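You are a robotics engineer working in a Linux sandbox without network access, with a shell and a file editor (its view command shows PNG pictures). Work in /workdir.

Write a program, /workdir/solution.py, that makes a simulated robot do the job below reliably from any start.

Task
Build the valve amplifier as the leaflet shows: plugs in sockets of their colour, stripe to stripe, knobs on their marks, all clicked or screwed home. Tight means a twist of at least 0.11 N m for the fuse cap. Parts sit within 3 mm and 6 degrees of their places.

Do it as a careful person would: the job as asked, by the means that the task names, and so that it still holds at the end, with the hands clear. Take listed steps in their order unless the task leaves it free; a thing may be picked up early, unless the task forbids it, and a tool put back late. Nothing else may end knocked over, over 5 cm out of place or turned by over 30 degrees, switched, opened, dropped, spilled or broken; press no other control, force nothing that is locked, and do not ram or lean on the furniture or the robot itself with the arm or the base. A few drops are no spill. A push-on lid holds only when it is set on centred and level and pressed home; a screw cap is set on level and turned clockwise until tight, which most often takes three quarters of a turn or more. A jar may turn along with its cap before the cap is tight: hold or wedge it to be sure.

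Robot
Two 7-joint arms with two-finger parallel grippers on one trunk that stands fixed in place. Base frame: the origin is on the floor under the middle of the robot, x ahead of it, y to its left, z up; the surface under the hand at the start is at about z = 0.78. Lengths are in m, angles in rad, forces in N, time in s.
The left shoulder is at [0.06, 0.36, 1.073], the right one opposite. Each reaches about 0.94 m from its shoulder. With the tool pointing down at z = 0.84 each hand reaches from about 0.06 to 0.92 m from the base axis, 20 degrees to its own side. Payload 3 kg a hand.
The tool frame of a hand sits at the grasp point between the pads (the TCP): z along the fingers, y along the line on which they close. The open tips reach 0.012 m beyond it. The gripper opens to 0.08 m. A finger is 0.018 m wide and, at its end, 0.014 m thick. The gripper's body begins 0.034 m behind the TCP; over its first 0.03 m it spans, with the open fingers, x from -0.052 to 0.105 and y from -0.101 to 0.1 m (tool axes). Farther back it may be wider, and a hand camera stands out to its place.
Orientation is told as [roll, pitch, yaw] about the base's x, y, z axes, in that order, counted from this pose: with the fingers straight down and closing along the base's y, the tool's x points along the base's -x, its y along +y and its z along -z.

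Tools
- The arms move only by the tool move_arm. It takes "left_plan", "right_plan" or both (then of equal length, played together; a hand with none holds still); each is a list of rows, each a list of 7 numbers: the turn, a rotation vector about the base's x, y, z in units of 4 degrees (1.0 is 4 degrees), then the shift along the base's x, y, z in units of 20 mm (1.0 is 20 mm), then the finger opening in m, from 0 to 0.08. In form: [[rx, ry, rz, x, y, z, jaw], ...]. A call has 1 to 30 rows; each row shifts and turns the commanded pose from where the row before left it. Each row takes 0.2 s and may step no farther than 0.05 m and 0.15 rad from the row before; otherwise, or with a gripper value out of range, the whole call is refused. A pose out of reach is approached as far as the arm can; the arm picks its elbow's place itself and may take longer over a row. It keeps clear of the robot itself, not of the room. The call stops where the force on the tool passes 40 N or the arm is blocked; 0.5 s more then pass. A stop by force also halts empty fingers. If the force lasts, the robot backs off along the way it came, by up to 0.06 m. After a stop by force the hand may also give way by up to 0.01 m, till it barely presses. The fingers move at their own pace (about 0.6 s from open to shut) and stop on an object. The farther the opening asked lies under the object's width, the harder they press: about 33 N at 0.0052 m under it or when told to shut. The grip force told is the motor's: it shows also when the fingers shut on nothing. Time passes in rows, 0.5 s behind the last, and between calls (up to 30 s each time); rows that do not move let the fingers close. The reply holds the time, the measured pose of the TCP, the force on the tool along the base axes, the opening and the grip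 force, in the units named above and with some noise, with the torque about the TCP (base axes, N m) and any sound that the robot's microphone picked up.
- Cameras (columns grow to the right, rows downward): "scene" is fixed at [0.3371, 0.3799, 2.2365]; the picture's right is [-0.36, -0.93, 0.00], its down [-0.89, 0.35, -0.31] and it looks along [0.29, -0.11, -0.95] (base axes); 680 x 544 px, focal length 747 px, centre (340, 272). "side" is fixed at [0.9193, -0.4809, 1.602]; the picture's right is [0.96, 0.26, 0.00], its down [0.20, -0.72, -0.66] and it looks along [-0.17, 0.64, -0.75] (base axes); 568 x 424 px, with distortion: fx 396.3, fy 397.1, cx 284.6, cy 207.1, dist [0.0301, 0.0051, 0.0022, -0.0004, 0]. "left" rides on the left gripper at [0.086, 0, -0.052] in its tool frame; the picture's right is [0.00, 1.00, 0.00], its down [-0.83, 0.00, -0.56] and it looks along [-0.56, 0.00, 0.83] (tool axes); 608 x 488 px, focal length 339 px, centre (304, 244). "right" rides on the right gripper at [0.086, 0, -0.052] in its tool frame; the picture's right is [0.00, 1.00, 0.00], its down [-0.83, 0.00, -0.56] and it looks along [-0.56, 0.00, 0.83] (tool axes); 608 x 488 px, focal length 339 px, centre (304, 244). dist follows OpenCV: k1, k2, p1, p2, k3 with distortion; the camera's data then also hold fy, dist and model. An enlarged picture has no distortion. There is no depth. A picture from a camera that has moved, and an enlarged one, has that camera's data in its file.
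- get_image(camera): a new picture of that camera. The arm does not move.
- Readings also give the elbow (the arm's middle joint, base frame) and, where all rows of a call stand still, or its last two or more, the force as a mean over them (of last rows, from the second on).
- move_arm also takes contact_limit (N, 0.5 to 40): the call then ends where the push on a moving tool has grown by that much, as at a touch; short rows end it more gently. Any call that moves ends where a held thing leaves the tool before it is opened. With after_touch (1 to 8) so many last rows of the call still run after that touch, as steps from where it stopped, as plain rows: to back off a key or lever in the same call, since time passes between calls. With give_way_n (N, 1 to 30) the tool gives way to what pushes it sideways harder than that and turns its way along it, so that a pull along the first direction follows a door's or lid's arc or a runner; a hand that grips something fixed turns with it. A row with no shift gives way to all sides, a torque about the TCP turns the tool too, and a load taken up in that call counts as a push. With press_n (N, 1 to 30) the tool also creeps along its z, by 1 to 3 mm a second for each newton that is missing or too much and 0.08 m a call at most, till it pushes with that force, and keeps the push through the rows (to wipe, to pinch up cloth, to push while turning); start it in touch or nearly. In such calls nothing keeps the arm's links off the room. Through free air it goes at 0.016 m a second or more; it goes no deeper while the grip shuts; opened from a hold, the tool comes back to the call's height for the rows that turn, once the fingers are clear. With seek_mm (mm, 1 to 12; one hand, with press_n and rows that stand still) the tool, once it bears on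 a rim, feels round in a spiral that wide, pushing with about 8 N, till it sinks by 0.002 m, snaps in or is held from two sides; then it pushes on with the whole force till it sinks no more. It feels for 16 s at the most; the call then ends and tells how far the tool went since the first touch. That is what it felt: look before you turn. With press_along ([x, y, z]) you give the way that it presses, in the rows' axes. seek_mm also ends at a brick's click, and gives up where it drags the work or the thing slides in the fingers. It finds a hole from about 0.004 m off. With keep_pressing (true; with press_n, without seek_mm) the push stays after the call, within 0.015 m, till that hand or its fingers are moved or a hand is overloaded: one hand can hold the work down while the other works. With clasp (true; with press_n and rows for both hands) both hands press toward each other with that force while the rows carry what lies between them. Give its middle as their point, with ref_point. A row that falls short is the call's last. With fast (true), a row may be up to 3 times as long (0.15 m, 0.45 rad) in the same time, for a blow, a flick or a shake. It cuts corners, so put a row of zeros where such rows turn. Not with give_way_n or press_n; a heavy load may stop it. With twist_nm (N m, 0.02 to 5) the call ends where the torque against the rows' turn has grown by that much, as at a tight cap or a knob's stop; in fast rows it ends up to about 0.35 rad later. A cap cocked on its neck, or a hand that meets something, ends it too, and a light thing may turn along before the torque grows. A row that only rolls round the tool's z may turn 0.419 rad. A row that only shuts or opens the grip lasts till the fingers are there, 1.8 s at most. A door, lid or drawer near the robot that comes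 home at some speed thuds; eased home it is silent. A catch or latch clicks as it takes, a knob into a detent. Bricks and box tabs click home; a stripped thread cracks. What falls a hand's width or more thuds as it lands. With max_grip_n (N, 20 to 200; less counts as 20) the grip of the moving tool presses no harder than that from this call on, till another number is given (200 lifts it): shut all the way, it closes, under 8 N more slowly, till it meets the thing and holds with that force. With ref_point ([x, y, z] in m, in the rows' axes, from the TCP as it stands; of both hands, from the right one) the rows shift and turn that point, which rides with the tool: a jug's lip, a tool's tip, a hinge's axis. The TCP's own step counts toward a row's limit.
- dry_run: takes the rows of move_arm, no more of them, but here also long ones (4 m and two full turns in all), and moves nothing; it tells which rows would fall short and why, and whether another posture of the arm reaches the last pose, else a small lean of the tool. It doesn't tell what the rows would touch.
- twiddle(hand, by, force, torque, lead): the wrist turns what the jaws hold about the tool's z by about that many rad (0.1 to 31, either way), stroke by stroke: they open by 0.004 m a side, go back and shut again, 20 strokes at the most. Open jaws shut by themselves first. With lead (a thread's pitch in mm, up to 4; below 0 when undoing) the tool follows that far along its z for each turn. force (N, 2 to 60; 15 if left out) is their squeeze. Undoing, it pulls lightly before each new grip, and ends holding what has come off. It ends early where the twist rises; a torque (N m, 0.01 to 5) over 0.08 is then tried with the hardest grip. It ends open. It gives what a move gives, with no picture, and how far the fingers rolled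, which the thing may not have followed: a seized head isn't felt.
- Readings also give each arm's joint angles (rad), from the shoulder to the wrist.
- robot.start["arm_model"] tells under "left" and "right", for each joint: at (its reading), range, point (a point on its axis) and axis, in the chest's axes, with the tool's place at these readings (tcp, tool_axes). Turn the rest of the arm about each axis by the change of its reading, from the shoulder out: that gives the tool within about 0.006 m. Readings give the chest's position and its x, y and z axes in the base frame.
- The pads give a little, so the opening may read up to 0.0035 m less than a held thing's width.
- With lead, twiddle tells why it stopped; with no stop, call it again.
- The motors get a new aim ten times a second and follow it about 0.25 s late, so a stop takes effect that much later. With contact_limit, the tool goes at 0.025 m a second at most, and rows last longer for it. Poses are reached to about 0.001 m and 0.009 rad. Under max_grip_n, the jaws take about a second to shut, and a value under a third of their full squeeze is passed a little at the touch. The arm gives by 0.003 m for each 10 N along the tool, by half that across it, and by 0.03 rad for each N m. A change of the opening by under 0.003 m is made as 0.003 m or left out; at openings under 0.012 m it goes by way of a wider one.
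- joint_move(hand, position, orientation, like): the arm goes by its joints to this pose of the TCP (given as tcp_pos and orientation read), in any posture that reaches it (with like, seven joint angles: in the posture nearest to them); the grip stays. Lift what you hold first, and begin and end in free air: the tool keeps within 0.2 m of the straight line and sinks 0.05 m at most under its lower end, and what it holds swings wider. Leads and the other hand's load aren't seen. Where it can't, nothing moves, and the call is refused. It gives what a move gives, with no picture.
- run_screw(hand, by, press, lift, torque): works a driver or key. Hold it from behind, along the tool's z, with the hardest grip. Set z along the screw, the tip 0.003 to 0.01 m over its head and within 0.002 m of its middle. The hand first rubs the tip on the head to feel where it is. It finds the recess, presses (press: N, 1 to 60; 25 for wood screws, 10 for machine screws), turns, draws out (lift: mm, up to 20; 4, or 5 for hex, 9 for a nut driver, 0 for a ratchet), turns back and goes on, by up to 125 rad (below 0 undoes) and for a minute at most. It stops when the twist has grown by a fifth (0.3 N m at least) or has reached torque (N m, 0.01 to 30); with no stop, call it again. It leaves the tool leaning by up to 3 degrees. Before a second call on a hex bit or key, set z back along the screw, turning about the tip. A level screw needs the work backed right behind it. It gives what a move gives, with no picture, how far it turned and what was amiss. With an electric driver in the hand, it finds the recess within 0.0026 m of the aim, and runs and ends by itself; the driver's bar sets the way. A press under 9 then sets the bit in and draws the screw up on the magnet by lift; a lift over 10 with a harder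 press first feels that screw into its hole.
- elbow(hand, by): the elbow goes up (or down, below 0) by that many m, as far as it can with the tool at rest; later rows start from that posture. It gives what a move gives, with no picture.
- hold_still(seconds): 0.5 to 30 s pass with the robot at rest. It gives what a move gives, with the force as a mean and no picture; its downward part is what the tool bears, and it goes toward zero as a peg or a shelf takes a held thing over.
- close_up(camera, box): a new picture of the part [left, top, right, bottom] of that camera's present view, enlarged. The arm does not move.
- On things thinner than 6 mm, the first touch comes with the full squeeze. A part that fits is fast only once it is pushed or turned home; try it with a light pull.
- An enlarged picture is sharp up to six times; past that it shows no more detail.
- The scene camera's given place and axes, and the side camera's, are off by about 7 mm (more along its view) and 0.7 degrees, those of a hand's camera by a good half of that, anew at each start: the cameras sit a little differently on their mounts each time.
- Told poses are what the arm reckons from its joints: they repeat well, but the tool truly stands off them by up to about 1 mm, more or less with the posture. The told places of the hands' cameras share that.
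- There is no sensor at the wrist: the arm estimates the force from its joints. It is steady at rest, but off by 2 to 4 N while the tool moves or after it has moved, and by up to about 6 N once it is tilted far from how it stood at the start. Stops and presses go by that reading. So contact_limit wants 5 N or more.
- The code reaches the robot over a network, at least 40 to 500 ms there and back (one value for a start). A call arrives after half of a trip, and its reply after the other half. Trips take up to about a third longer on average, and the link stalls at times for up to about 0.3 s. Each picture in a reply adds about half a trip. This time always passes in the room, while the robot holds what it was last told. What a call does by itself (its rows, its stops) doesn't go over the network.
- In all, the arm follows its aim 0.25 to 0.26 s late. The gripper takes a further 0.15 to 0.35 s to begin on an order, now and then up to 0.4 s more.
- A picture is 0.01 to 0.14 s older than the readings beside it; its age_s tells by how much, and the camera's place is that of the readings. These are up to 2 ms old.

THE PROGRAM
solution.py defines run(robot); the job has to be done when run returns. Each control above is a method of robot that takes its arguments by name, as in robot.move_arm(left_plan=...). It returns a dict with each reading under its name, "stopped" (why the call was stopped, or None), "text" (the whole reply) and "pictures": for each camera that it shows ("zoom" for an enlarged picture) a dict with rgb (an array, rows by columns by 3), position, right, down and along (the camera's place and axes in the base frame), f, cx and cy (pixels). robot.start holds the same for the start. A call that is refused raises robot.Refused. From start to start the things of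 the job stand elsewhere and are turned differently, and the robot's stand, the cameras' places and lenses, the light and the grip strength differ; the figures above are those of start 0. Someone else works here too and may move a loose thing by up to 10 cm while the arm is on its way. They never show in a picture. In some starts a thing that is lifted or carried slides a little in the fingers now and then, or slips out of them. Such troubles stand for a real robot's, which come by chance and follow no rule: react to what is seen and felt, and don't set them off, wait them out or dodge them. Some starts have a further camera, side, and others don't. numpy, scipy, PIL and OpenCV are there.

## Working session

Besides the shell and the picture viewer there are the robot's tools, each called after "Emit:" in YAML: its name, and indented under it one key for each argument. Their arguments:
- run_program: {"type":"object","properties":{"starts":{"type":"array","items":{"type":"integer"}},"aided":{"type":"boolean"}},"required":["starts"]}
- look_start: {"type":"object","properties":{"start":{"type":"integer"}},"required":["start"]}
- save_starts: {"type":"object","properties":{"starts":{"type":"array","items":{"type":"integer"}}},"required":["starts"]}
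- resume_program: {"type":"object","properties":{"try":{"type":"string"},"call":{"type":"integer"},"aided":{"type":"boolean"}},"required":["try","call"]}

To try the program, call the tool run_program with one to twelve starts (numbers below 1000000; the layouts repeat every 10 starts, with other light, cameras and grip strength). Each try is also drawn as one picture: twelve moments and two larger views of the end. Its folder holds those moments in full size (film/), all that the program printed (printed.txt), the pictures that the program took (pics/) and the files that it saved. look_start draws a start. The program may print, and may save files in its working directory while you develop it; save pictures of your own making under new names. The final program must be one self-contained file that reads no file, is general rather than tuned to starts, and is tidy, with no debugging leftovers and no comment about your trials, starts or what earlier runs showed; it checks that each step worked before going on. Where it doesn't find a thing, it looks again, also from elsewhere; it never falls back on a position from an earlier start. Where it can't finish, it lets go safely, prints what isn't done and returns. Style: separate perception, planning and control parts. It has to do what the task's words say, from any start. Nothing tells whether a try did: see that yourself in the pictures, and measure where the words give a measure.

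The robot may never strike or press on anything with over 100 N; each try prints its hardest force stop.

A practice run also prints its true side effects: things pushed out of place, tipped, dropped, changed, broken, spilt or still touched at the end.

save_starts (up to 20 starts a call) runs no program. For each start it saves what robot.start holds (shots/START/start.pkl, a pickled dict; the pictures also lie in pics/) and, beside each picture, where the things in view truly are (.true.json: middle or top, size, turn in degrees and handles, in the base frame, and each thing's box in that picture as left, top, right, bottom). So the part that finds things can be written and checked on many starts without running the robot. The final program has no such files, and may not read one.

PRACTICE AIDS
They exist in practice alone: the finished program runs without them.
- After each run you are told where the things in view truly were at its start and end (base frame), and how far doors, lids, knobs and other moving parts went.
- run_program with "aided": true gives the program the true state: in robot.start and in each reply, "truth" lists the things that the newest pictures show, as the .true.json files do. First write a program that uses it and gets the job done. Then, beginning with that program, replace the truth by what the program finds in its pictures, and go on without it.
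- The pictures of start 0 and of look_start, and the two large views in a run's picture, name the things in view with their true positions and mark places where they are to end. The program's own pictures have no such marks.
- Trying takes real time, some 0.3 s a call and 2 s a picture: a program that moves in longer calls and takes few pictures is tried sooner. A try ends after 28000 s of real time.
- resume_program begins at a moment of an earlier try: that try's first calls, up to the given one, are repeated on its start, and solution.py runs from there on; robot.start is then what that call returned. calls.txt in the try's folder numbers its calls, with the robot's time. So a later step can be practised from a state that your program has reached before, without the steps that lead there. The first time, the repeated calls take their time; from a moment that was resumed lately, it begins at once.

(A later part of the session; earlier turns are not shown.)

```bash
cd /workdir && cat src/24_fit.py src/26_search.py
```

```text
# ---- Fitting a part's outline to the edges in some views -----------------------------

VIEW_ERROR = 0.5 * MM       # how far one view may be off against the others


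@dataclass
class Edges:
    """Points of an outline and, across each, the offsets and strengths of the nearest edges."""
    points: np.ndarray
    normals: np.ndarray
    weights: np.ndarray
    offsets: np.ndarray
    strengths: np.ndarray

    @staticmethod
    def joined(several):
        return Edges(*(np.concatenate(column) for column in zip(*(vars(some).values() for some in several))))


def strongest(points, normals, weights, ticks, response, strength):
    before, at, after = response[:, :-2], response[:, 1:-1], response[:, 2:]
    strengths = (at > before) * (at >= after) * strength[:, 1:-1]
    offsets = ticks[1:-1] + (ticks[1] - ticks[0]) * peak_offset(before, at, after)
    best = np.argsort(-strengths, axis=1)[:, :4]
    return Edges(points, normals, weights, *(np.take_along_axis(a, best, axis=1) for a in (offsets, strengths)))


def find_edges(view, kind, pose, reach, space):
    """Sharp changes of tone near the part's edges."""
    eye, pixel = view.camera.p, view.pixel_size(pose.p)
    points, tangents = kind.shape.outline(pose.inverse().apply(eye), np.clip(kind.shape.radius / 5, 2 * MM, 4 * MM))
    seen = view.shows(pose.apply(points), space)
    points, tangents = pose.apply(points[seen]), tangents[seen] @ pose.R.T
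    rays = unit(points - eye)
    across = np.cross(rays, tangents)
    normals, step = unit(across), max(0.15 * MM, 0.6 * pixel)
    ticks = np.arange(-round(reach / step) - 4, round(reach / step) + 5) * step
    beside = np.linspace(-1, 1, 5)[:, None, None] * max(1 * MM, 1.8 * pixel) * np.cross(normals, rays)
    profiles = view.sample(view.tones, (points + beside)[:, :, None] + ticks[:, None] * normals[:, None]).mean(axis=0)
    contrast = np.linalg.norm(ndimage.gaussian_filter1d(profiles, 1.2, axis=1, order=1), axis=2)
    noise = 0.006 + 0.75 * (np.quantile(contrast, 0.3) if contrast.size else 0)
    strength = np.maximum(contrast - noise, 0) / (contrast + noise)
    return strongest(points, normals, np.linalg.norm(across, axis=1), ticks, contrast, strength)


def looks_of(kind, pose):
    """A lying shield mirrors the ceiling all along; a standing one shows only its rim."""
    return [("metal", kind.shape)] if kind is SHIELD and pose.lean > 30 * DEG else kind.looks


def unhidden(view, kind, pose, solid, points, space):
    """Which points of one of a part's coloured solids the view shows."""
    seen, back = view.shows(points, space), pose.inverse()
    for other in [other for _, other in looks_of(kind, pose)] + [CAN_TOP] * (kind is CAPACITOR):
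        if other is not solid:
            seen &= exposed(other, back.apply(points), back.apply(view.camera.p))
    return seen


def silhouette(view, solid, pose):
    """Points round a convex solid as the view shows it, and the directions that lead out of it."""
    corners = pose.apply(solid.hull)
    corners = corners[cv2.convexHull(view.project(corners).astype(np.float32), returnPoints=False)[:, 0]]
    sides = np.roll(corners, -1, axis=0) - corners
    across = np.cross(unit(corners - view.camera.p), sides)
    marks = np.concatenate([[0], np.cumsum(np.linalg.norm(across, axis=1))])
    places = np.interp(inner_ticks(0, marks[-1], 4 * MM), marks, np.arange(len(marks)))
    side = places.astype(int)
    points = corners[side] + (places - side)[:, None] * sides[side]
    return points, unit(across[side]) * np.sign(dot(across[side], points - corners.mean(axis=0)))[:, None]


def find_borders(view, kind, pose, reach, space):
    """Where the colours of the part's materials end, near their silhouettes."""
    ticks, found = np.arange(-reach - 6 * MM, reach + 6 * MM, 1 * MM), []
    for material, solid in looks_of(kind, pose):
        points, normals = silhouette(view, solid, pose)
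        seen = unhidden(view, kind, pose, solid, points, space)
        points, normals = points[seen], normals[seen]
        profiles = view.sample(view.likeness(material), points[:, None] + ticks[:, None] * normals[:, None]) / 255
        drop = np.maximum(-6 * ndimage.gaussian_filter1d(profiles, 2.4, axis=1, order=1), 0)
        found.append(strongest(points, normals, np.ones(len(points)), ticks, drop, drop))
    return Edges.joined(found)


def snap_to_edges(slopes, edges, starts, pull, widths):
    """Moves each start to where the outline lies on the most edges, and returns the best one.

    The unknowns are in units of their expected errors and drawn toward pull; slopes tells how
    far each one moves each point across the outline. Also returns each point's support.
    """
    slopes, offsets, strengths, x = (a.astype(np.float32) for a in (slopes, edges.offsets, edges.strengths, starts))
    for width in widths:
        kernel = strengths * np.exp(-0.5 * np.minimum(((offsets - (x @ slopes.T)[..., None]) / width) ** 2, 30))
        support, targets = kernel.max(axis=2), offsets[np.arange(len(offsets)), kernel.argmax(axis=2)]
        weighted = slopes.T * (0.5 * support * edges.weights / width ** 2)[:, None]
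        x = np.linalg.solve(weighted @ slopes + np.eye(len(pull)), weighted @ targets[..., None] + pull[:, None])[..., 0]
        x = x.astype(np.float32)
    best = np.argmax(support @ edges.weights - ((x - pull) ** 2).sum(axis=1))
    return x[best].astype(float), support[best]


def fit_outline(kind, pose, views, spread, space=None):
    """The pose near this one at which the part fits the views best, and the share of its outline found.

    The columns of spread are the expected errors, each a shift and a turn about the part's middle.
    """
    random, count = np.random.default_rng(0), spread.shape[1]
    doubt = max(np.linalg.norm(spread[:3], axis=0).max(), 0.7 * kind.size * np.linalg.norm(spread[3:], axis=0).max())
    fine = max(0.25 * MM, 0.55 * np.median([view.pixel_size(pose.p) for view in views]))
    stages = [(find_borders, 3 * doubt, 2 * MM, 30), (find_borders, 8 * MM, 1.5 * MM, 8)] if doubt > 4.5 * MM else []
    stages += [(find_edges, np.clip(2.5 * doubt, 3 * MM, 7 * MM), fine, 50), (find_edges, 2.5 * MM, fine, 10),
               (find_edges, 2 * MM, fine, 1)]
    moved, score = np.zeros(count), 0.0
    for find, reach, width, tries in stages:
        found = [find(view, kind, pose, reach, space) for view in views]
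        edges, middle = Edges.joined(found), pose.apply(kind.middle)
        if len(edges.points) < 12:
            return pose, 0.0
        slopes = np.hstack([edges.normals, np.cross(edges.points - middle, edges.normals)]) @ spread
        slips = block_diag(*[some.normals @ view.camera.R[:, :2] for some, view in zip(found, views)])
        pull = np.concatenate([-moved, np.zeros(slips.shape[1])])
        starts = random.normal(size=(tries, len(pull))) * np.linspace(0, 0.5 * reach / doubt, tries)[:, None]
        widths = np.geomspace(max(reach / 5, 2 * width), width, 5).repeat(2)
        x, support = snap_to_edges(np.hstack([slopes, VIEW_ERROR * slips]), edges, starts, pull, widths.tolist())
        change = spread @ x[:count]
        pose, moved = pose.turned(change[3:], middle).shifted(change[:3]), moved + x[:count]
        score = support @ edges.weights / (edges.weights.sum() + 5)
    return pose, score


def colour_merit(likenesses, strictness):
    """From pairs of the likeness inside and round a part, one pair for each of its materials."""
    contrasts = [np.maximum(inside * (inside - strictness * around), 0.04 * inside) for inside, around in likenesses]
    return np.prod(contrasts, axis=0) ** (1 / len(contrasts))


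@cache
def core_points(solid):
    """Points well inside a solid; a hollow one is too thin to keep off its skin."""
    points = np.random.default_rng(0).uniform(solid.hull.min(axis=0), solid.hull.max(axis=0), (1500, 3))
    return points[solid.holds(points, 0 if solid.hollow else -1.5 * MM)][:80]


def colour_score(kind, pose, views, space=None):
    """From 0 to 1, how well the colours in and round the part's silhouettes suit it.

    Shadows look black and the deck looks like glass, so these count for less round a part.
    """
    likenesses = []
    for material, solid in looks_of(kind, pose):
        inside, around = [], []
        for view in views:
            points, normals = silhouette(view, solid, pose)
            for values, some in ((inside, pose.apply(core_points(solid))), (around, points + 4 * MM * normals)):
                values.extend(view.sample(view.likeness(material), some)[unhidden(view, kind, pose, solid, some, space)])
        inside, around = (np.sum(values) / 255 / (len(values) + 5) for values in (inside, around))
        likenesses.append((inside, around * (0.4 if material in ("black", "glass") else 1)))
    return colour_merit(likenesses, 1.5)


def spigot_score(pose, views, space):
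    """How blue it is where a capacitor's spigot would stick out."""
    points = np.array([(x, y, -6) for x in (-2, 0, 2) for y in (-2, 0, 2)]) * MM
    values = []
    for view in views:
        seen = exposed(CAN, points, pose.inverse().apply(view.camera.p)) & view.shows(pose.apply(points), space)
        values.extend(view.sample(view.likeness("blue"), pose.apply(points))[seen] / 255)
    return np.sum(values) / (len(values) + 3)


def lookalikes(kind, pose, rough):
    """The pose and others in which the part looks much the same."""
    if kind is COVER:
        return [pose @ Pose(R=rot_z(turn * DEG)) for turn in ((0, 45, 90, 135) if rough else (0, 90))]
    if kind is CAPACITOR and pose.lean > 30 * DEG:
        return [pose, pose @ Pose(CAN.top * UP, rot_y(np.pi))]
    return [pose]


def fit_part(kind, pose, views, spread, space=None):
    pose, outline = fit_outline(kind, pose, views, spread, space)
    if kind is CAPACITOR:
        outline *= 0.9 + 0.25 * spigot_score(pose, views, space)
    return Part(kind, pose, np.sqrt(outline * colour_score(kind, pose, views, space)))


def fit_likeliest(kind, pose, views, spread, space, rough=False):
    fits = [fit_part(kind, option, views, spread, space) for option in lookalikes(kind, pose, rough)]
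    return max(fits, key=lambda part: part.score)


def freedom(level, vertical, lean, turn):
    return np.diag([level, level, vertical, lean, lean, turn])


def read_mark(kind, pose, view, space=None):
    """How far a stripe or pointer is turned from where the pose has it, and how clearly it shows."""
    sideways = np.vstack([view.camera.R[:, :2], np.zeros((3, 2))]) * MM
    pose, _ = fit_outline(kind, pose, [view], sideways, space)
    turns = np.arange(-180, 180) * DEG
    z, r = np.linspace(*kind.mark.ends, 9).T[:, :, None]
    brightness = np.log((cv2.blur(view.rgb, (3, 3)) / view.white).min(axis=2) + 10).astype(np.float32)

    def strip(offset):
        outward = heading(turns + kind.mark.bearing + offset / r)
        points = pose.apply(r[..., None] * outward + z[..., None] * UP)
        seen = view.shows(points[4], space)
        if kind.plug:
            seen &= outward[4] @ unit(pose.inverse().apply(view.camera.p) * [1, 1, 0]) > 0.35
        return np.where(seen, kind.mark.contrast * view.sample(brightness, points), np.nan)

    middle = np.mean([strip(offset) for offset in np.linspace(-0.4, 0.4, 5) * kind.mark.width], axis=0)
    beside = np.maximum(*[strip(side * (kind.mark.width / 2 + 1.5 * MM)) for side in (-1, 1)])
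    response = np.nan_to_num(np.sort(middle - beside, axis=0)[3])
    peak = np.argmax(response)
    near = np.arange(-12, 13)
    weights = np.maximum(response[(peak + near) % 360] - response[peak] / 2, 0) + 1e-9
    return turns[peak] + np.average(near, weights=weights) * DEG, response[peak]


# ---- Searching the bench for parts by their colours ----------------------------------

LATTICE = np.array([2, 2, 4]) * MM


def probes(kind, pose):
    """For each of a part's materials, lattice points that should show it and others round them that should not."""
    reach = np.ceil((kind.size + 10 * MM) / LATTICE).astype(int)
    cells = np.stack(np.meshgrid(*[np.arange(-n, n + 1) for n in reach]), axis=-1).reshape(-1, 3)
    points = (cells + np.rint(pose.apply(kind.middle) / LATTICE)) * LATTICE
    points = np.random.default_rng(0).permutation(points)
    local = pose.inverse().apply(points)
    for material, solid in looks_of(kind, pose):
        inside = points[solid.holds(local, 0 if solid.hollow else -2 * MM)]
        half = max(3 * MM, pose.axis[2] * (solid.top - solid.bottom) / 2)
        level = abs(points[:, 2] - pose.apply(UP * (solid.bottom + solid.top) / 2)[2]) < half
        around = solid.holds(local[level], 8 * MM) & ~solid.holds(local[level], 3 * MM)
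        yield material, inside[:40], points[level][around][:40]


def resting_poses(kind):
    """Ways in which a part may rest, with its middle over the origin, on the mat (z = 0) or the table."""
    floors = (0.0, -MAT_THICKNESS)
    if kind is RING:
        return [Pose()]
    if kind is COVER:
        return [Pose(z * UP, rot_z(yaw)) for z in floors for yaw in np.arange(0, 180, 10) * DEG]
    standing = [Pose(z * UP) for z in ((RING_HEIGHT,) if kind.plug else floors)]
    yaws = np.arange(0, 360, 10) if kind.plug else np.arange(0, 180, 15) if kind is SHIELD else []
    lying = [Pose((kind.shape.radius + z) * UP, rot_z(yaw * DEG) @ rot_y(np.pi / 2)) @ Pose(-kind.middle)
             for z in floors for yaw in yaws]
    return standing + lying


@cache
def templates(kind, standing):
    return [(pose, list(probes(kind, pose))) for pose in resting_poses(kind) if Part(kind, pose).standing == standing]


class ColourField:
    """How well, by all the views together, each lattice point over the bench shows each material."""

    LOW, HIGH = np.array([-0.30, -0.68]), np.array([0.28, 0.68])

    def __init__(self, views, chassis, known):
        self.frame = chassis.raised(MAT.top)
        self.shape = np.rint((self.HIGH - self.LOW) / LATTICE[:2]).astype(int)
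        self.views = [(view, 1 - (view.fingers | view.covered(known, 1 * MM))) for view in views]
        self.layer, self.coverage = lru_cache(60)(self._layer), cache(self._coverage)
        self.images = lru_cache(3)(lambda material: [view.likeness(material) * free for view, free in self.views])

    def _gather(self, images, level):
        total = np.zeros(self.shape, np.float32)
        corner = self.frame.apply([*self.LOW, level * LATTICE[2]])
        for (view, _), image in zip(self.views, images):
            lens = np.array([[view.focal, 0, view.centre[0]], [0, view.focal, view.centre[1]], [0, 0, 1]])
            plane = np.column_stack([self.frame.R[:, [1, 0]] * LATTICE[0], corner - view.camera.p])
            total += cv2.warpPerspective(image, lens @ view.camera.R.T @ plane, tuple(self.shape[::-1]),
                                         flags=cv2.INTER_LINEAR | cv2.WARP_INVERSE_MAP)
        return total

    def _coverage(self, level):
        return self._gather([255 * free for _, free in self.views], level)

    def _layer(self, material, level):
        return self._gather(self.images(material), level) / (self.coverage(level) + 50)

    def _mean(self, material, points, border):
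        total = np.zeros(self.shape - 2 * border, np.float32)
        for i, j, level in np.rint(points / LATTICE).astype(int) + [border, border, 0]:
            total += self.layer(material, level)[i:i + total.shape[0], j:j + total.shape[1]]
        return total / len(points)

    def candidates(self, kind, standing, count):
        """The poses at which the colours suit this kind of part best."""
        border = int((kind.size + 12 * MM) / LATTICE[0]) + 1
        best = np.zeros(self.shape - 2 * border, np.float32)
        which = np.zeros(best.shape, int)
        for index, (_, groups) in enumerate(templates(kind, standing)):
            score = colour_merit([[self._mean(material, some, border) for some in both] for material, *both in groups], 0.7)
            which[score > best] = index
            best = np.maximum(best, score)
        peaks = np.argwhere((best == ndimage.maximum_filter(best, 13)) & (best > 0.12))
        return [self.frame @ templates(kind, standing)[which[i, j]][0].shifted([*self.LOW, 0] + LATTICE * [i + border, j + border, 0])
                for i, j in sorted(peaks, key=lambda peak: -best[tuple(peak)])[:count]]


def best_views(views, kind, pose, count, space=None):
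    """The views that show a part best, from sides that differ."""
    points = pose.apply(kind.shape.hull[::3])
    shares = {view: view.shows(points, space).mean() for view in views}
    directions = {view: unit(view.camera.p - pose.p) for view in views if shares[view] > 0.35}

    def worth(view):
        novelty = min([0.5] + [np.linalg.norm(directions[view] - directions[other]) for other in chosen])
        return shares[view] * (novelty + 0.1) * np.sqrt(directions[view][2]) / (view.pixel_size(pose.p) + 1 * MM)

    chosen = []
    while len(chosen) < min(count, len(directions)):
        chosen.append(max((view for view in directions if view not in chosen), key=worth))
    return chosen


def overlap(a, b):
    """Whether two parts claim the same room."""
    def inside(one, other):
        core = one.kind.middle + np.multiply.outer([0.3, 0.7], one.kind.shape.hull - one.kind.middle).reshape(-1, 3)
        return other.kind.shape.holds((other.pose.inverse() @ one.pose).apply(core)).mean()

    if {a.kind.plug, b.kind.plug} == {True, False} and RING in (a.kind, b.kind):
        return False
    return max(inside(a, b), inside(b, a)) > 0.2


def find_parts(views, chassis, wanted, known, space=None):
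    """The parts that the views show, at most as many of each kind as are wanted; known solids are left out."""
    colours, found = ColourField(views, chassis, known), []
    for kind, count in wanted.items():
        for standing in (True, False) if count else ():
            for pose in colours.candidates(kind, standing, count + 3):
                flat = looks_of(kind, pose)[0][1].hollow
                spread = freedom(2.5 * MM if flat else 7 * MM, 1.5 * MM if standing else 5 * MM, 0.04 if standing else 0.1, 0.15)
                some = best_views(views, kind, pose, 4, space)
                if len(some) >= 2:
                    found.append(fit_likeliest(kind, pose, some, spread, space, rough=True))
    parts = []
    for part in sorted(found, key=lambda part: -part.score * (1 if part.kind.size > 18 * MM else 0.5)):
        enough = sum(other.kind is part.kind for other in parts) == wanted[part.kind]
        if not any(overlap(part, other) for other in parts):
            if part.score > 0.15 and not enough:
                parts.append(part)
            else: part.spare=True
    return parts,found
```

```bash
cd /workdir && cat src/30_reach.py src/32_space.py src/40_arm.py
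```

```text
# ======================================================================================
# Planning
# ======================================================================================

@dataclass
class Posture:
    """How an arm stands, elbow up, at one or more tool poses."""
    slack: np.ndarray       # length left before the arm is stretched
    bend: np.ndarray        # angle between the forearm and the tool
    roll: np.ndarray        # reading of the last joint
    outward: np.ndarray     # direction from the wrist to the tool's axis
    wrist: np.ndarray
    elbow: np.ndarray
    ease: np.ndarray        # 1 where comfortable, below 0 where out of reach


class Reach:
    """A quick model of what one arm can reach, taken from the robot's description of it."""

    def __init__(self, model, chest):
        points, axes = np.array(model["point"]), np.array(model["axis"])
        tool_axis = unit(np.array(model["tcp"]) - points[6])
        self.shoulder = np.array(chest) + points[0]
        self.upper = np.linalg.norm(points[3] - points[1])
        self.fore = np.linalg.norm(points[4] - points[3])
        self.crank = np.arccos(abs(axes[4] @ unit(points[4] - points[3])))
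        self.offset = np.linalg.norm(np.cross(model["tcp"] - points[5], tool_axis))
        self.length = (model["tcp"] - points[5]) @ tool_axis
        self.sense = -np.sign(axes[6] @ tool_axis)
        self.roll_range = model["range"][6]

    def posture(self, tool):
        flange = tool.p - self.length * tool.axis
        forearm = unit(unit((flange - self.shoulder) * [1, 1, 0]) - 0.4 * UP)
        outward = np.zeros_like(flange)
        for _ in range(8):
            previous = outward
            outward = unit(0.5 * previous + unit(forearm - dot(forearm, tool.axis)[..., None] * tool.axis))
            span = flange - self.offset * outward - self.shoulder
            distance = np.linalg.norm(span, axis=-1)
            cosine = (distance ** 2 + self.fore ** 2 - self.upper ** 2) / (2 * distance * self.fore)
            slope = (np.arcsin(span[..., 2] / distance) - np.arccos(np.clip(cosine, -1, 1)))[..., None]
            radial = unit(span * [1, 1, 0])
            forearm = np.cos(slope - self.crank) * radial + np.sin(slope - self.crank) * UP
        wrist = self.shoulder + span
        elbow = wrist - self.fore * (np.cos(slope) * radial + np.sin(slope) * UP)
        slack = self.upper + self.fore - distance
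        bend = np.arccos(np.clip(dot(forearm, tool.axis), -1, 1))
        twist = np.arccos(np.clip(dot(np.cross(outward, tool.axis), np.cross(UP, radial)), -1, 1))
        low, high = self.roll_range
        middle = (low + high) / 2
        angle = np.arctan2(-dot(outward, tool.R[..., 1]), -dot(outward, tool.R[..., 0]))
        roll = middle + wrap(self.sense * angle - middle)
        ease = np.min([(slack - 6 * MM) / (30 * MM), (distance - 0.27) / 0.05, (bend - 0.3) / 0.25, (2.5 - bend) / 0.4,
                       (2.2 - twist) / 0.6, (roll - low - 0.12) / 0.25, (high - roll - 0.12) / 0.25,
                       (0.05 - np.linalg.norm(outward - previous, axis=-1)) / 0.02, np.ones_like(bend)], axis=0)
        return Posture(slack, bend, roll, outward, wrist, elbow, ease)

    def between(self, start, goal):
        """Evenly spaced tool poses from start to goal that keep the last joint inside its range."""
        ends = Pose.stack([start, goal])
        tilts, rolls = swing(-UP, ends.axis), self.posture(ends).roll
        turn = np.linalg.norm(tilts[1] - tilts[0]) + abs(rolls[1] - rolls[0])
        count = int(max(np.linalg.norm(goal.p - start.p) / (8 * MM), turn / 0.04)) + 2
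        path = Pose(np.linspace(start.p, goal.p, count), rotation(np.linspace(*tilts, count)) @ TOOL_DOWN)
        missing = np.linspace(*rolls, count) - self.posture(path).roll
        return Pose(path.p, path.R @ rot_z(-self.sense * missing))


def solid_points(solids, step):
    return np.concatenate([pose.apply(shape.surface(step)) for shape, pose in solids])


HAND_POINTS = np.concatenate([solid_points(HAND_SOLIDS[:1], 7 * MM), solid_points(HAND_SOLIDS[1:3], 21 * MM),
                              solid_points(HAND_SOLIDS[3:6], 9 * MM), solid_points(HAND_SOLIDS[6:], 25 * MM)])


def hand_points(opening):
    return np.concatenate([HAND_POINTS, solid_points(finger_solids(opening), 6.5 * MM)])


class Space:
    """The bench as a height map. What clears it can also be lifted straight up."""

    CELL = 1 * MM
    MARGINS = np.array([1, 3, 6, 11, 22]) * MM
    HEADROOM = np.array([1, 2.5, 3, 4, 20]) * MM
    LOW, HIGH = np.array([-0.30, -0.75]), np.array([0.45, 0.75])
    _surfaces = {}

    def __init__(self, chassis, parts, floor=0.0):
        self.frame = chassis.inverse()
        x, y = (np.arange(a, b, self.CELL) for a, b in zip(self.LOW, self.HIGH))
        on_mat = np.outer((x > MAT.low[0]) & (x < MAT.high[0]), (y > MAT.low[1]) & (y < MAT.high[1]))
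        heights = np.where(on_mat, MAT.top, MAT.bottom) + floor
        # The leaflet and the appliances behind the mat lean away from it.
        behind = np.maximum(x - MAT.high[0] - 10 * MM, 0)[:, None]
        leaflet = np.where(behind > 0, MAT.top + 50 * MM + 1.8 * behind, -1)
        heights = np.maximum(heights, np.where(abs(y) < 0.225, leaflet, MAT.bottom + 1.6 * behind - 15 * MM))
        self.heights = heights.astype(np.float32)
        for shape, place in CHASSIS_SOLIDS:
            self._add(shape, Pose(place))
        for part in parts:
            self._add(part.kind.shape, self.frame @ part.pose)
        self.heights = cv2.morphologyEx(self.heights, cv2.MORPH_CLOSE, np.ones((3, 3), np.uint8))
        self.grown = [self.heights]
        for extra in np.diff(self.MARGINS, prepend=0):
            size = 2 * round(extra / self.CELL) + 1
            self.grown.append(cv2.dilate(self.grown[-1], cv2.getStructuringElement(cv2.MORPH_ELLIPSE, (size, size))))
        del self.grown[0]

    def _cells(self, local):
        index = np.rint((local[..., :2] - self.LOW.astype(local.dtype)) / self.CELL).astype(np.int32)
        rows, columns = self.heights.shape
        return np.clip(index[..., 0], 0, rows - 1) * columns + np.clip(index[..., 1], 0, columns - 1)

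    def _add(self, shape, pose):
        if shape not in self._surfaces:
            self._surfaces[shape] = shape.surface(self.CELL)
        points = pose.apply(self._surfaces[shape])
        np.maximum.at(self.heights.ravel(), self._cells(points), points[:, 2].astype(np.float32))

    def gaps(self, poses, points, levels=slice(None)):
        """For each margin and each pose, the least height of the points over the bench."""
        local = self.frame @ poses
        points = points.astype(np.float32)
        gaps = [np.zeros((len(self.grown[levels]), 0))]
        for first in range(0, len(local), 400):
            some = local[first:first + 400]
            world = points @ np.swapaxes(some.R, 1, 2).astype(np.float32) + some.p[:, None].astype(np.float32)
            cells = self._cells(world)
            gaps.append([(world[..., 2] - heights.ravel()[cells]).min(axis=1) for heights in self.grown[levels]])
        return np.concatenate(gaps, axis=1)

    def room(self, poses, points):
        """1 where the points have plenty of room at a pose, down to 0 where they barely clear, else -1."""
        gaps = self.gaps(poses, points, slice(0, 4))
        grades = np.clip(gaps / self.HEADROOM[:4, None], 0, 1)
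        return np.where(grades[0] >= 1, 0.05 + np.array([0.45, 0.3, 0.2]) @ grades[1:], -1.0)

    def lift(self, poses, points):
        """How far each pose has to rise for the points to be safe in fast travel."""
        return np.maximum(self.HEADROOM[-1] - self.gaps(poses, points, slice(-1, None))[0], 0)

    def in_sight(self, eyes, targets):
        """For an eye, or for each of several, which of the targets nothing hides."""
        eyes, targets = self.frame.apply(eyes), self.frame.apply(targets)
        toward = unit(eyes[..., None, :] - targets)
        points = targets[:, None] + toward[..., None, :] * np.arange(8, 160, 4)[:, None] * MM
        return np.all(points[..., 2] > self.heights.ravel()[self._cells(points)], axis=-1)


def route(reach, space, start, goal, points):
    """Tool poses that rise, cross over everything and end straight over the goal, or None."""
    def leg(a, b):
        path = reach.between(a, b)
        needed = path.p[:, 2] + space.lift(path, points)
        arch = np.minimum(np.maximum.accumulate(needed), np.maximum.accumulate(needed[::-1])[::-1])
        return path.raised(arch - path.p[:, 2])

    def drawn_in(pose, by):
        pose = pose.raised(space.lift(Pose.stack([pose]), points)[0])
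        return pose.shifted(by * unit((reach.shoulder - pose.p) * [1, 1, 0]))

    best, most = None, -np.inf
    for by in (0.0, 0.04, 0.1, -0.05):
        stops = [start, drawn_in(start, by), drawn_in(goal, by), goal] if by else [start, goal]
        path = Pose.stack([leg(a, b) for a, b in zip(stops, stops[1:])])
        posture = reach.posture(path)
        jerk = np.linalg.norm(np.diff(path.R, axis=0), axis=(1, 2)).max()
        merit = posture.ease.min() - 10 * max(jerk - 0.25, 0)
        if merit > most:
            best, most = path, merit
        if most > min(posture.ease[0], posture.ease[-1], 0.1) - 0.05:
            break
    return best if most > -0.6 else None


def viewpoints(reach, space, target, distance, points):
    """Reachable, clear tool poses whose camera has the target in view, and their directions from it."""
    yaw, pitch, above = (a.ravel() for a in np.meshgrid(
        np.arange(0, 360, 15) * DEG, np.array([-40, -28, -14, 0, 14, 28]) * DEG, np.array([4, 18]) * DEG))
    axes = rot_z(yaw) @ rot_y(pitch) @ TOOL_DOWN
    direction = -(axes @ CAMERA_MOUNT.R @ rot_x(above))[..., 2]
    tools = Pose(target + distance * direction - axes @ CAMERA_MOUNT.p, axes)
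    keep = np.flatnonzero((reach.posture(tools).ease > 0.3) & (direction[:, 2] > 0.3))
    depth = (space.frame @ tools[keep]).apply(HAND_POINTS[::5])[..., 0].max(axis=1, initial=-1)
    keep = keep[(space.lift(tools[keep], points) == 0) & (depth < MAT.high[0] - 50 * MM)]
    return tools[keep], direction[keep]


# ======================================================================================
# Control
# ======================================================================================

class Setback(Exception):
    """A step that did not work out; the hand has to be freed and the bench looked at again."""


class Arm:
    """Moves one hand and takes its camera's pictures."""

    OPEN = 0.08

    def __init__(self, robot, hand):
        self.robot, self.hand = robot, hand
        self.reach = Reach(robot.start["arm_model"][hand], robot.start["chest position"])
        self.mount_error = np.zeros(6)
        self.reply = robot.start
        self.aim = self.pose
        self.jaw = self.OPEN
        self.load = np.zeros((0, 3))
        self.heard = ""
        self.home = Pose(self.reach.shoulder * [1, 1.25, 1] + [0.3, 0, 0], TOOL_DOWN)

    def reading(self, name):
        return self.reply[f"{self.hand}_{name}"]

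    @property
    def pose(self):
        turn = Rotation.from_euler("xyz", self.reading("orientation")).as_matrix()
        return Pose(self.reading("tcp_pos"), turn @ TOOL_DOWN)

    @property
    def width(self):
        return self.reading("width")

    @property
    def force(self):
        return np.array(self.reading("ft_force"))

    @property
    def points(self):
        """The hand and what it holds, as points in the tool frame."""
        return np.concatenate([hand_points(max(self.width, self.jaw)), self.load])

    def note(self, reply):
        self.reply = reply
        self.heard += " ".join(line for line in reply["text"].splitlines() if line.startswith("heard"))
        if reply["stopped"]:
            self.aim = self.pose
        return reply["stopped"]

    def row(self, start, end):
        turn, shift = rotation_vector(end.R @ start.R.T) / (4 * DEG), (end.p - start.p) / (20 * MM)
        return [float(value) for value in (*turn, *shift, self.jaw)]

    def play(self, poses, **options):
        """Goes through the poses, one a row. Returns why it was stopped, if it was."""
        for first in range(0, len(poses), 30):
            some = poses[first:first + 30]
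            rows = [self.row(a, b) for a, b in zip([self.aim, *some], some)]
            self.aim = some[-1]
            if self.note(self.robot.move_arm(**{f"{self.hand}_plan": rows}, **options)):
                return self.reply["stopped"]
        return None

    @staticmethod
    def paced(path, step, turn=0.13):
        """The path as a list of poses no farther apart than the step and the turn."""
        turns = rotation_vector(path.R[1:] @ np.swapaxes(path.R[:-1], 1, 2))
        shifts = np.diff(path.p, axis=0)
        efforts = np.maximum(np.linalg.norm(shifts, axis=1) / step, np.linalg.norm(turns, axis=1) / turn) + 1e-9
        marks = np.concatenate([[0], np.cumsum(efforts)])
        places = np.interp(spaced(0, marks[-1], 1)[1:], marks, np.arange(len(path)))
        legs = np.minimum(places.astype(int), len(shifts) - 1)
        return [Pose(path.p[k] + (s - k) * shifts[k], rotation((s - k) * turns[k]) @ path.R[k])
                for s, k in zip(places, legs)]

    def line(self, goal, step=15 * MM, **options):
        return self.play(self.paced(Pose.stack([self.aim, goal]), step), **options)

    def set_jaw(self, opening, **options):
        self.jaw = float(np.clip(opening, 0, self.OPEN))
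        self.play([self.aim], **options)

    def travel(self, space, goal):
        """Goes to a pose in free air, over whatever stands between."""
        path = route(self.reach, space, self.aim, goal, self.points)
        if path is None:
            raise Setback(f"the {self.hand} arm finds no way")
        rise = self.paced(Pose.stack([self.aim, path[0]]), 20 * MM)
        sink = self.paced(Pose.stack([path[-1], goal]), 20 * MM)
        stopped = self.play(rise + self.paced(path, 40 * MM) + [path[-1]] + sink)
        if not stopped and np.linalg.norm(self.pose.p - goal.p) > 2 * MM:
            self.aim = self.pose
            stopped = self.line(goal)
        if stopped or np.linalg.norm(self.pose.p - goal.p) > 4 * MM:
            self.aim = self.pose
            raise Setback(f"the {self.hand} arm did not arrive ({stopped or 'out of reach'})")

    def picture(self, target=None, radius=None):
        """A view through the hand's camera, enlarged to a ball round the target if one is given."""
        if target is None:
            picture = self.robot.get_image(camera=self.hand)["pictures"][self.hand]
        else:
            whole = View(self.robot.start["pictures"][self.hand])
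            whole.told = self.pose @ CAMERA_MOUNT
            whole.remount(self.mount_error)
            half = whole.size / 2 * np.clip(2 * radius / whole.pixel_size(target) / whole.size[1], 1 / 6, 0.95)
            middle = np.clip(whole.project(target), half, whole.size - half)
            box = [int(round(edge)) for edge in (*(middle - half), *(middle + half))]
            picture = self.robot.close_up(camera=self.hand, box=box)["pictures"]["zoom"]
        return View(picture, self.mount_error, self.pose, self.width)
```

```bash
cd /workdir && cat dev/lib.py dev/h.py dev/c1.py dev/e6.py dev/e7.py dev/t_search.py dev/t_s2.py dev/lab.py
```

```text
import glob,sys,pickle,time,os
sys.path.insert(0,'/workdir/dev')
for _f in sorted(glob.glob('/workdir/src/*.py')):
    exec(compile(open(_f).read(),_f,'exec'))
from mont import mont
np.set_printoptions(precision=4,suppress=True,linewidth=200)
def mkview(d):
    if 'png' in d: d=dict(d,rgb=cv2.imdecode(d['png'],1))
    v=View(d,tool=d.get('tool') and Pose(*d['tool']),opening=d.get('opening')); return v
def dataset(k):
    d=pickle.load(open(glob.glob(f'/workdir/runs/00[89]_start{k}/data.pkl')[0],'rb'))
    return [mkview(v) for v in d['survey']],Pose(*d['chassis'][0]),d['truth']
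STARTS=[0,1,2,3,4,5,6,7,8,9,10,14,17]
KINDS={k.name:k for k in LEAFLET}
def tri(obs):
    A=np.zeros((3,3));b=np.zeros(3)
    for v,uv in obs:
        r=unit(v.rays(uv));M=np.eye(3)-np.outer(r,r);A+=M;b+=M@v.camera.p
    return np.linalg.solve(A,b)
def gam(rgb,g=0.5): return (255*(rgb/255.)**g).astype(np.uint8)[...,::-1].copy()
def draw(v,items,g=.6,crop=None,size=300):
    im=gam(v.rgb,g); off=np.zeros(2); k=1
    if crop is not None:
        c=v.project(crop[0]); r=crop[1]/v.pixel_size(crop[0]); k=size/2/r; off=c-r
        im=cv2.warpAffine(im,np.array([[k,0,-k*off[0]],[0,k,-k*off[1]]]),(size,size),flags=cv2.INTER_CUBIC)
    for kind,pose,*col in items:
        p,_=kind.shape.outline(pose.inverse().apply(v.camera.p),2*MM)
        p=pose.apply(p); sh=v.shows(p)
        for q in ((v.project(p)-off)*k)[sh]: cv2.circle(im,(int(q[0]*16),int(q[1]*16)),14,col[0] if col else (255,0,255),-1,cv2.LINE_AA,4)
    return im
def label(im,t): cv2.putText(im,t,(3,14),0,.45,(0,0,0),3); cv2.putText(im,t,(3,14),0,.45,(0,255,255),1); return im
import pickle, time
np.set_printoptions(precision=4, suppress=True, linewidth=200)
def dumpv(v): return dict(png=cv2.imencode('.png',v.rgb)[1],position=v.camera.p,right=v.camera.R[:,0],down=v.camera.R[:,1],along=v.camera.R[:,2],f=v.focal,cx=v.centre[0]+.5,cy=v.centre[1]+.5,tool=None if v.tool is None else (v.tool.p,v.tool.R),opening=v.opening)
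def extra(a): return [l for l in a.reply['text'].split('\n') if not l.startswith(('left','right','chest','time','stops so'))]
def show(t,a): print(t,a.pose.p,a.force,a.reading('moment'),a.width,a.reading('grasp_force'),*extra(a))
def closeups(a,space,q,rad,n=3,dist=.17):
    tools,dirs=viewpoints(a.reach,space,np.array(q),dist,a.points)
    ch=[int(np.argmax(dirs[:,2]))]
    for _ in range(n-1): ch.append(int(np.argmax(np.min([np.linalg.norm(dirs-dirs[c],axis=1) for c in ch],0))))
    o=[]
    for c in ch:
        try: a.travel(space,tools[c]); o.append(dumpv(a.picture(np.array(q),rad)))
        except Setback as e: print(e)
    return o
def creep(a,fmax,n=20,step=.002):
    o=[]
    for i in range(n):
        a.play([a.aim.raised(-step)]); o+=['%.1f:%.0f'%(a.pose.p[2]*1000,a.force[2]),*extra(a)]
        if a.force[2]>fmax: break
    print(*o)
import pickle, time
def calib(arm, chassis, space, spread):
    o=[viewpoints(arm.reach, space, chassis.apply([0,y,0]), 0.27, arm.points) for y in (-.09,.09)]
    tools=Pose.stack([t for t,_ in o]); dirs=np.concatenate([d for _,d in o]); sd=np.repeat([0,1.],[len(d) for _,d in o])
    chosen=[int(np.argmax(dirs[:,2]-0.1*np.linalg.norm(tools.R-arm.pose.R,axis=(1,2))))]
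    feat=np.concatenate([tools.R[:,:,0],2*tools.R[:,:,2],sd[:,None]],1)
    ok=dirs[:,2]>0.62
    for _ in range(7):
        d=np.min([np.linalg.norm(feat-feat[c],axis=1) for c in chosen],0)*ok
        chosen.append(int(np.argmax(d)))
    chosen.sort(key=lambda c: arm.reach.posture(tools[c]).roll)
    views=[]
    for c in chosen:
        try: arm.travel(space, tools[c]); views.append(arm.picture())
        except Setback as e: print(e)
    m,c,n=calibrate(views,chassis,spread)
    arm.mount_error=m
    print(arm.hand,len(tools),n,(m*1000).round(1),c.p.round(4),round(float(c.yaw),4))
    return c,views
def run(robot):
    t0=time.time()
    arms=[Arm(robot,h) for h in HANDS]
    chassis=next(c for c in (spot_chassis(View(robot.start['pictures'][k])) for k in ('left','right','scene')) if c is not None)
    space=Space(chassis,[],0.115)
    out={'survey':[],'calib':{},'close':[]}
    for a in arms: a.travel(space,a.home)
    r=robot.get_image(camera='scene'); out['scene']=View(r['pictures']['scene']); truth=out['truth']=r['truth']
    for a,side in zip(arms,(1,-1)):
        chassis,out['calib'][a.hand]=calib(a,chassis,space,[.004,.007,.03,.1])
        out['chassis_'+a.hand]=chassis
        for x,y in [(-.12,.08),(.1,.08),(.1,.28),(.08,.48),(-.12,.48),(-.12,.28)]:
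            q=chassis.apply([x,y*side,-DECK_HEIGHT])
            tools,dirs=viewpoints(a.reach,space,q,0.33,a.points)
            c=int(np.argmax(dirs[:,2]-0.02*abs(a.reach.posture(tools).roll-a.reach.posture(a.pose).roll)))
            try: a.travel(space,tools[c]); out['survey'].append(a.picture())
            except Setback as e: print(e)
        a.travel(space,a.home)
    dump=lambda v: dict(rgb=v.rgb,position=v.camera.p,right=v.camera.R[:,0],down=v.camera.R[:,1],along=v.camera.R[:,2],f=v.focal,cx=v.centre[0]+.5,cy=v.centre[1]+.5,tool=v.tool and (v.tool.p,v.tool.R),opening=v.opening)
    pickle.dump(dict(survey=[dump(v) for v in out['survey']],scene=dump(out['scene']),truth=truth,chassis=[(out['chassis_'+h].p,out['chassis_'+h].R) for h in HANDS]),open('data.pkl','wb'))
    print(time.time()-t0)
def run(robot):
    L,R=[Arm(robot,h) for h in HANDS]
    L.mount_error=np.array([-3.4,4,-.6,-.6,.2,-4.5])*MM; R.mount_error=np.array([-3.9,-.2,.5,-.4,-4.7,1.9])*MM
    ch=Pose([.7345,.2892,.8345]); space=Space(ch,[],0.085)
    out={}
    for a in (L,R): a.travel(space,a.home)
    def pick(a,g,w):
        a.jaw=w; a.travel(space,g.raised(.12)); a.line(g.raised(.02)); a.line(g,.005); a.set_jaw(0); show('grip',a); a.line(g.raised(.12))
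    def truth(n): print([(t['centre'],t['yaw'],t['tilt']) for t in robot.get_image(camera='scene')['truth'] if t['name'].startswith(n)])
    # jewel
    pick(R,Pose([.611,-.0922,.788+.013],TOOL_DOWN),.04)
    out['hj']=[dumpv(R.picture(R.pose.p-[0,0,.005],.025))]
    g=Pose(ch.apply([-.082,-.151,.013]),TOOL_DOWN); R.travel(space,g.raised(.1)); R.line(g.raised(.018)); creep(R,28); out['hj']+=[dumpv(R.picture(R.pose.p-[0,0,.005],.025))]
    R.line(R.pose); R.set_jaw(.04); R.line(g.raised(.12))
    out['sj']=closeups(R,space,ch.apply([-.082,-.151,.01]),.025)
    R.travel(space,R.home)
    # fuse
    T=TOOL_DOWN
    pick(L,Pose([.5795,.189,.788+.019],T),.045)
    out['hf']=[dumpv(L.picture(L.pose.p-[0,0,.008],.025))]
    g=Pose(ch.apply([-.0825,.151,.019]),rot_z(.5)@TOOL_DOWN); L.travel(space,g.raised(.1)); L.line(g.raised(.018)); creep(L,6,step=.001); out['hf']+=[dumpv(L.picture(L.pose.p-[0,0,.008],.025))]
    pickle.dump(out,open('close.pkl','wb'))
    for i in range(12):
        L.play([L.aim.turned([0,0,-.12],L.aim.p),L.aim.turned([0,0,-.24],L.aim.p)]); show(i,L)
    for i in range(2):
        L.note(robot.twiddle(hand='left',by=8,force=25,torque=0.15,lead=1.5)); show('tw',L); L.aim=L.pose; L.jaw=L.width
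    L.set_jaw(.045); L.line(L.pose.raised(.1))
    out['sf']=closeups(L,space,ch.apply([-.082,.151,.01]),.025)
    pickle.dump(out,open('close.pkl','wb'))
    L.travel(space,L.home)
def pull(a,n=8):
    a.line(a.pose.raised(.0005)); o=[]
    for i in range(n):
        a.play([a.aim.raised(.0015)]); o+=['%.1f:%.0f'%(a.pose.p[2]*1000,a.force[2]),*extra(a)]
    print('pull',*o)
def run(robot):
    L,R=[Arm(robot,h) for h in HANDS]
    L.mount_error=np.array([-3.4,4,-.6,-.6,.2,-4.5])*MM; R.mount_error=np.array([-3.9,-.2,.5,-.4,-4.7,1.9])*MM
    ch=Pose([.7345,.2892,.8345]); space=Space(ch,[],0.085)
    out={}
    for a in (L,R): a.travel(space,a.home)
    def pick(a,g,w):
        a.jaw=w; a.travel(space,g.raised(.12)); a.line(g.raised(.02)); a.line(g,.005); a.set_jaw(0); show('grip',a); a.line(g.raised(.12))
    # fuse
    pick(L,Pose([.5798,.1892,.788+.023],TOOL_DOWN),.045)
    g=Pose(ch.apply([-.0825,.151,.023]),rot_z(-.5)@TOOL_DOWN); L.travel(space,g.raised(.1)); L.line(g.raised(.018)); creep(L,5,step=.001)
    for i in range(36):
        t=L.reply['time_s']
        L.note(robot.twiddle(hand='left',by=.65,force=15,torque=0.16,lead=1.5)); print(i,round(L.reply['time_s']-t,1),L.pose.p,L.reading('orientation')[2],L.width,*extra(L)); L.aim=L.pose; L.jaw=L.width
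        st=L.reply['stopped']
        L.line(Pose([*g.p[:2],L.pose.p[2]],g.R))
        if st: break
    for tq in (.16,.25,.35,.5,.7):
        L.note(robot.twiddle(hand='left',by=.65,force=15,torque=tq,lead=1.5)); print(tq,L.pose.p,L.reading('orientation')[2],L.width,*extra(L)); L.aim=L.pose; L.jaw=L.width
        L.line(Pose([*g.p[:2],L.pose.p[2]],g.R))
from lib import *
lab=pickle.load(open('labels.pkl','rb'))
for st in [int(a) for a in sys.argv[1:]] or STARTS:
    V,ch,T=dataset(st)
    for vs in (V[:6],V[6:]):
        w=deck_colour(vs,ch)
        for v in vs: v.white=w
    t=time.time(); sp=Space(ch,[])
    parts,found=find_parts(V,ch,{**{k:len(k.seats) for k in LEAFLET},RING:9},[(s,ch@Pose(p)) for s,p in CHASSIS_SOLIDS],sp)
    o=[]
    for n,p,R,s,c in lab[st]:
        m=[q for q in parts if q.kind.name==n and np.linalg.norm(q.middle-c)<.0045 and (q.pose.axis@R[:,2]>.99 or q.kind is SHIELD)]
        if not m: print('  MISS',n,c,['%s %.2f %s %.2f'%(((q.middle-c)/MM).round(),q.pose.axis@R[:,2],q.kind.name[:5],q.score) for q in found if np.linalg.norm(q.middle-c)<.02])
    print(st,'%.0fs'%(time.time()-t),*['%s %d %.2f/%.2f'%(k.name[:3]+k.name[-2:],sum(q.kind is k for q in parts),min([q.score for q in parts if q.kind is k],default=0),max([q.score for q in found if q.kind is k and hasattr(q,'spare')],default=0)) for k in (*LEAFLET,RING)])
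mont([draw(v,[(q.kind,q.pose) for q in parts]) for v in V],3)
from lib import *
ims=[]
for a in sys.argv[1:]:
    st,kn=a.split(':'); st=int(st); K=globals()[kn]
    V,ch,T=dataset(st)
    for vs in (V[:6],V[6:]):
        w=deck_colour(vs,ch)
        for v in vs: v.white=w
    sp=Space(ch,[])
    parts,found=find_parts(V,ch,{K:len(K.seats)},[(s,ch@Pose(p)) for s,p in CHASSIS_SOLIDS],sp)
    for q in parts:
        if min(np.linalg.norm(q.middle-t['centre']) for t in T if t['name']==K.name)<.0045: continue
        for v in best_views(V,K,q.pose,2,sp):
            ims.append(label(draw(v,[(K,q.pose)],crop=(q.middle,.07),size=220),'%s %.2f'%(a,q.score)))
            v2=View.__new__(View); v2.__dict__.update(v.__dict__); v2.rgb=np.dstack([v.likeness(K.looks[0][0]),v.likeness('mat'),v.likeness('glass')])
            ims.append(draw(v2,[(K,q.pose)],1,crop=(q.middle,.07),size=220))
mont(ims,8)
from lib import *
out={}
for st in STARTS:
    V,ch,T=dataset(st); out[st]=[]
    for t in T:
        k=KINDS[t['name']]; c=np.array(t['centre'])
        vs=[v for v in V if v.shows(c[None])[0]]; vs.sort(key=lambda v:level_distance(v.camera.p,c)); vs=vs[:4]
        if not vs: print(st,'unseen',t); continue
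        if t['tilt']<3: Rs=[rot_z((t['yaw']+90)*DEG)]
        elif k is COVER: Rs=[rotation(heading(a)*t['tilt']*DEG)@rot_z((t['yaw']+90)*DEG) for a in np.arange(8)*.785]
        else:
            Rs=[rot_z(a*DEG)@rot_y(t['tilt']*DEG) for a in range(0,360,4)]
            def q(R):
                e=[find_edges(v,k.shape,Pose(c-R@k.middle,R),2*MM) for v in vs[:2]]
                return sum((x.strengths*np.exp(-.5*(x.offsets/.001)**2)).max(1).sum() for x in e)
            Rs=sorted(Rs,key=q)[-3:]
        r=[fit_outline(k,Pose(c-R@k.middle,R),vs,freedom(1.5*MM,1.5*MM,.05,.05)) for R in Rs]
        p,s=max(r,key=lambda x:x[1]); out[st].append((k.name,p.p,p.R,s,c))
        if st in(0,4): print(st,k.name,len(vs),((p.apply(k.middle)-c)*1000).round(1),round(p.lean/DEG),t['tilt'],round(bearing(p.axis)/DEG),t['yaw'],round(s,2))
pickle.dump(out,open('/workdir/dev/labels.pkl','wb'))
```

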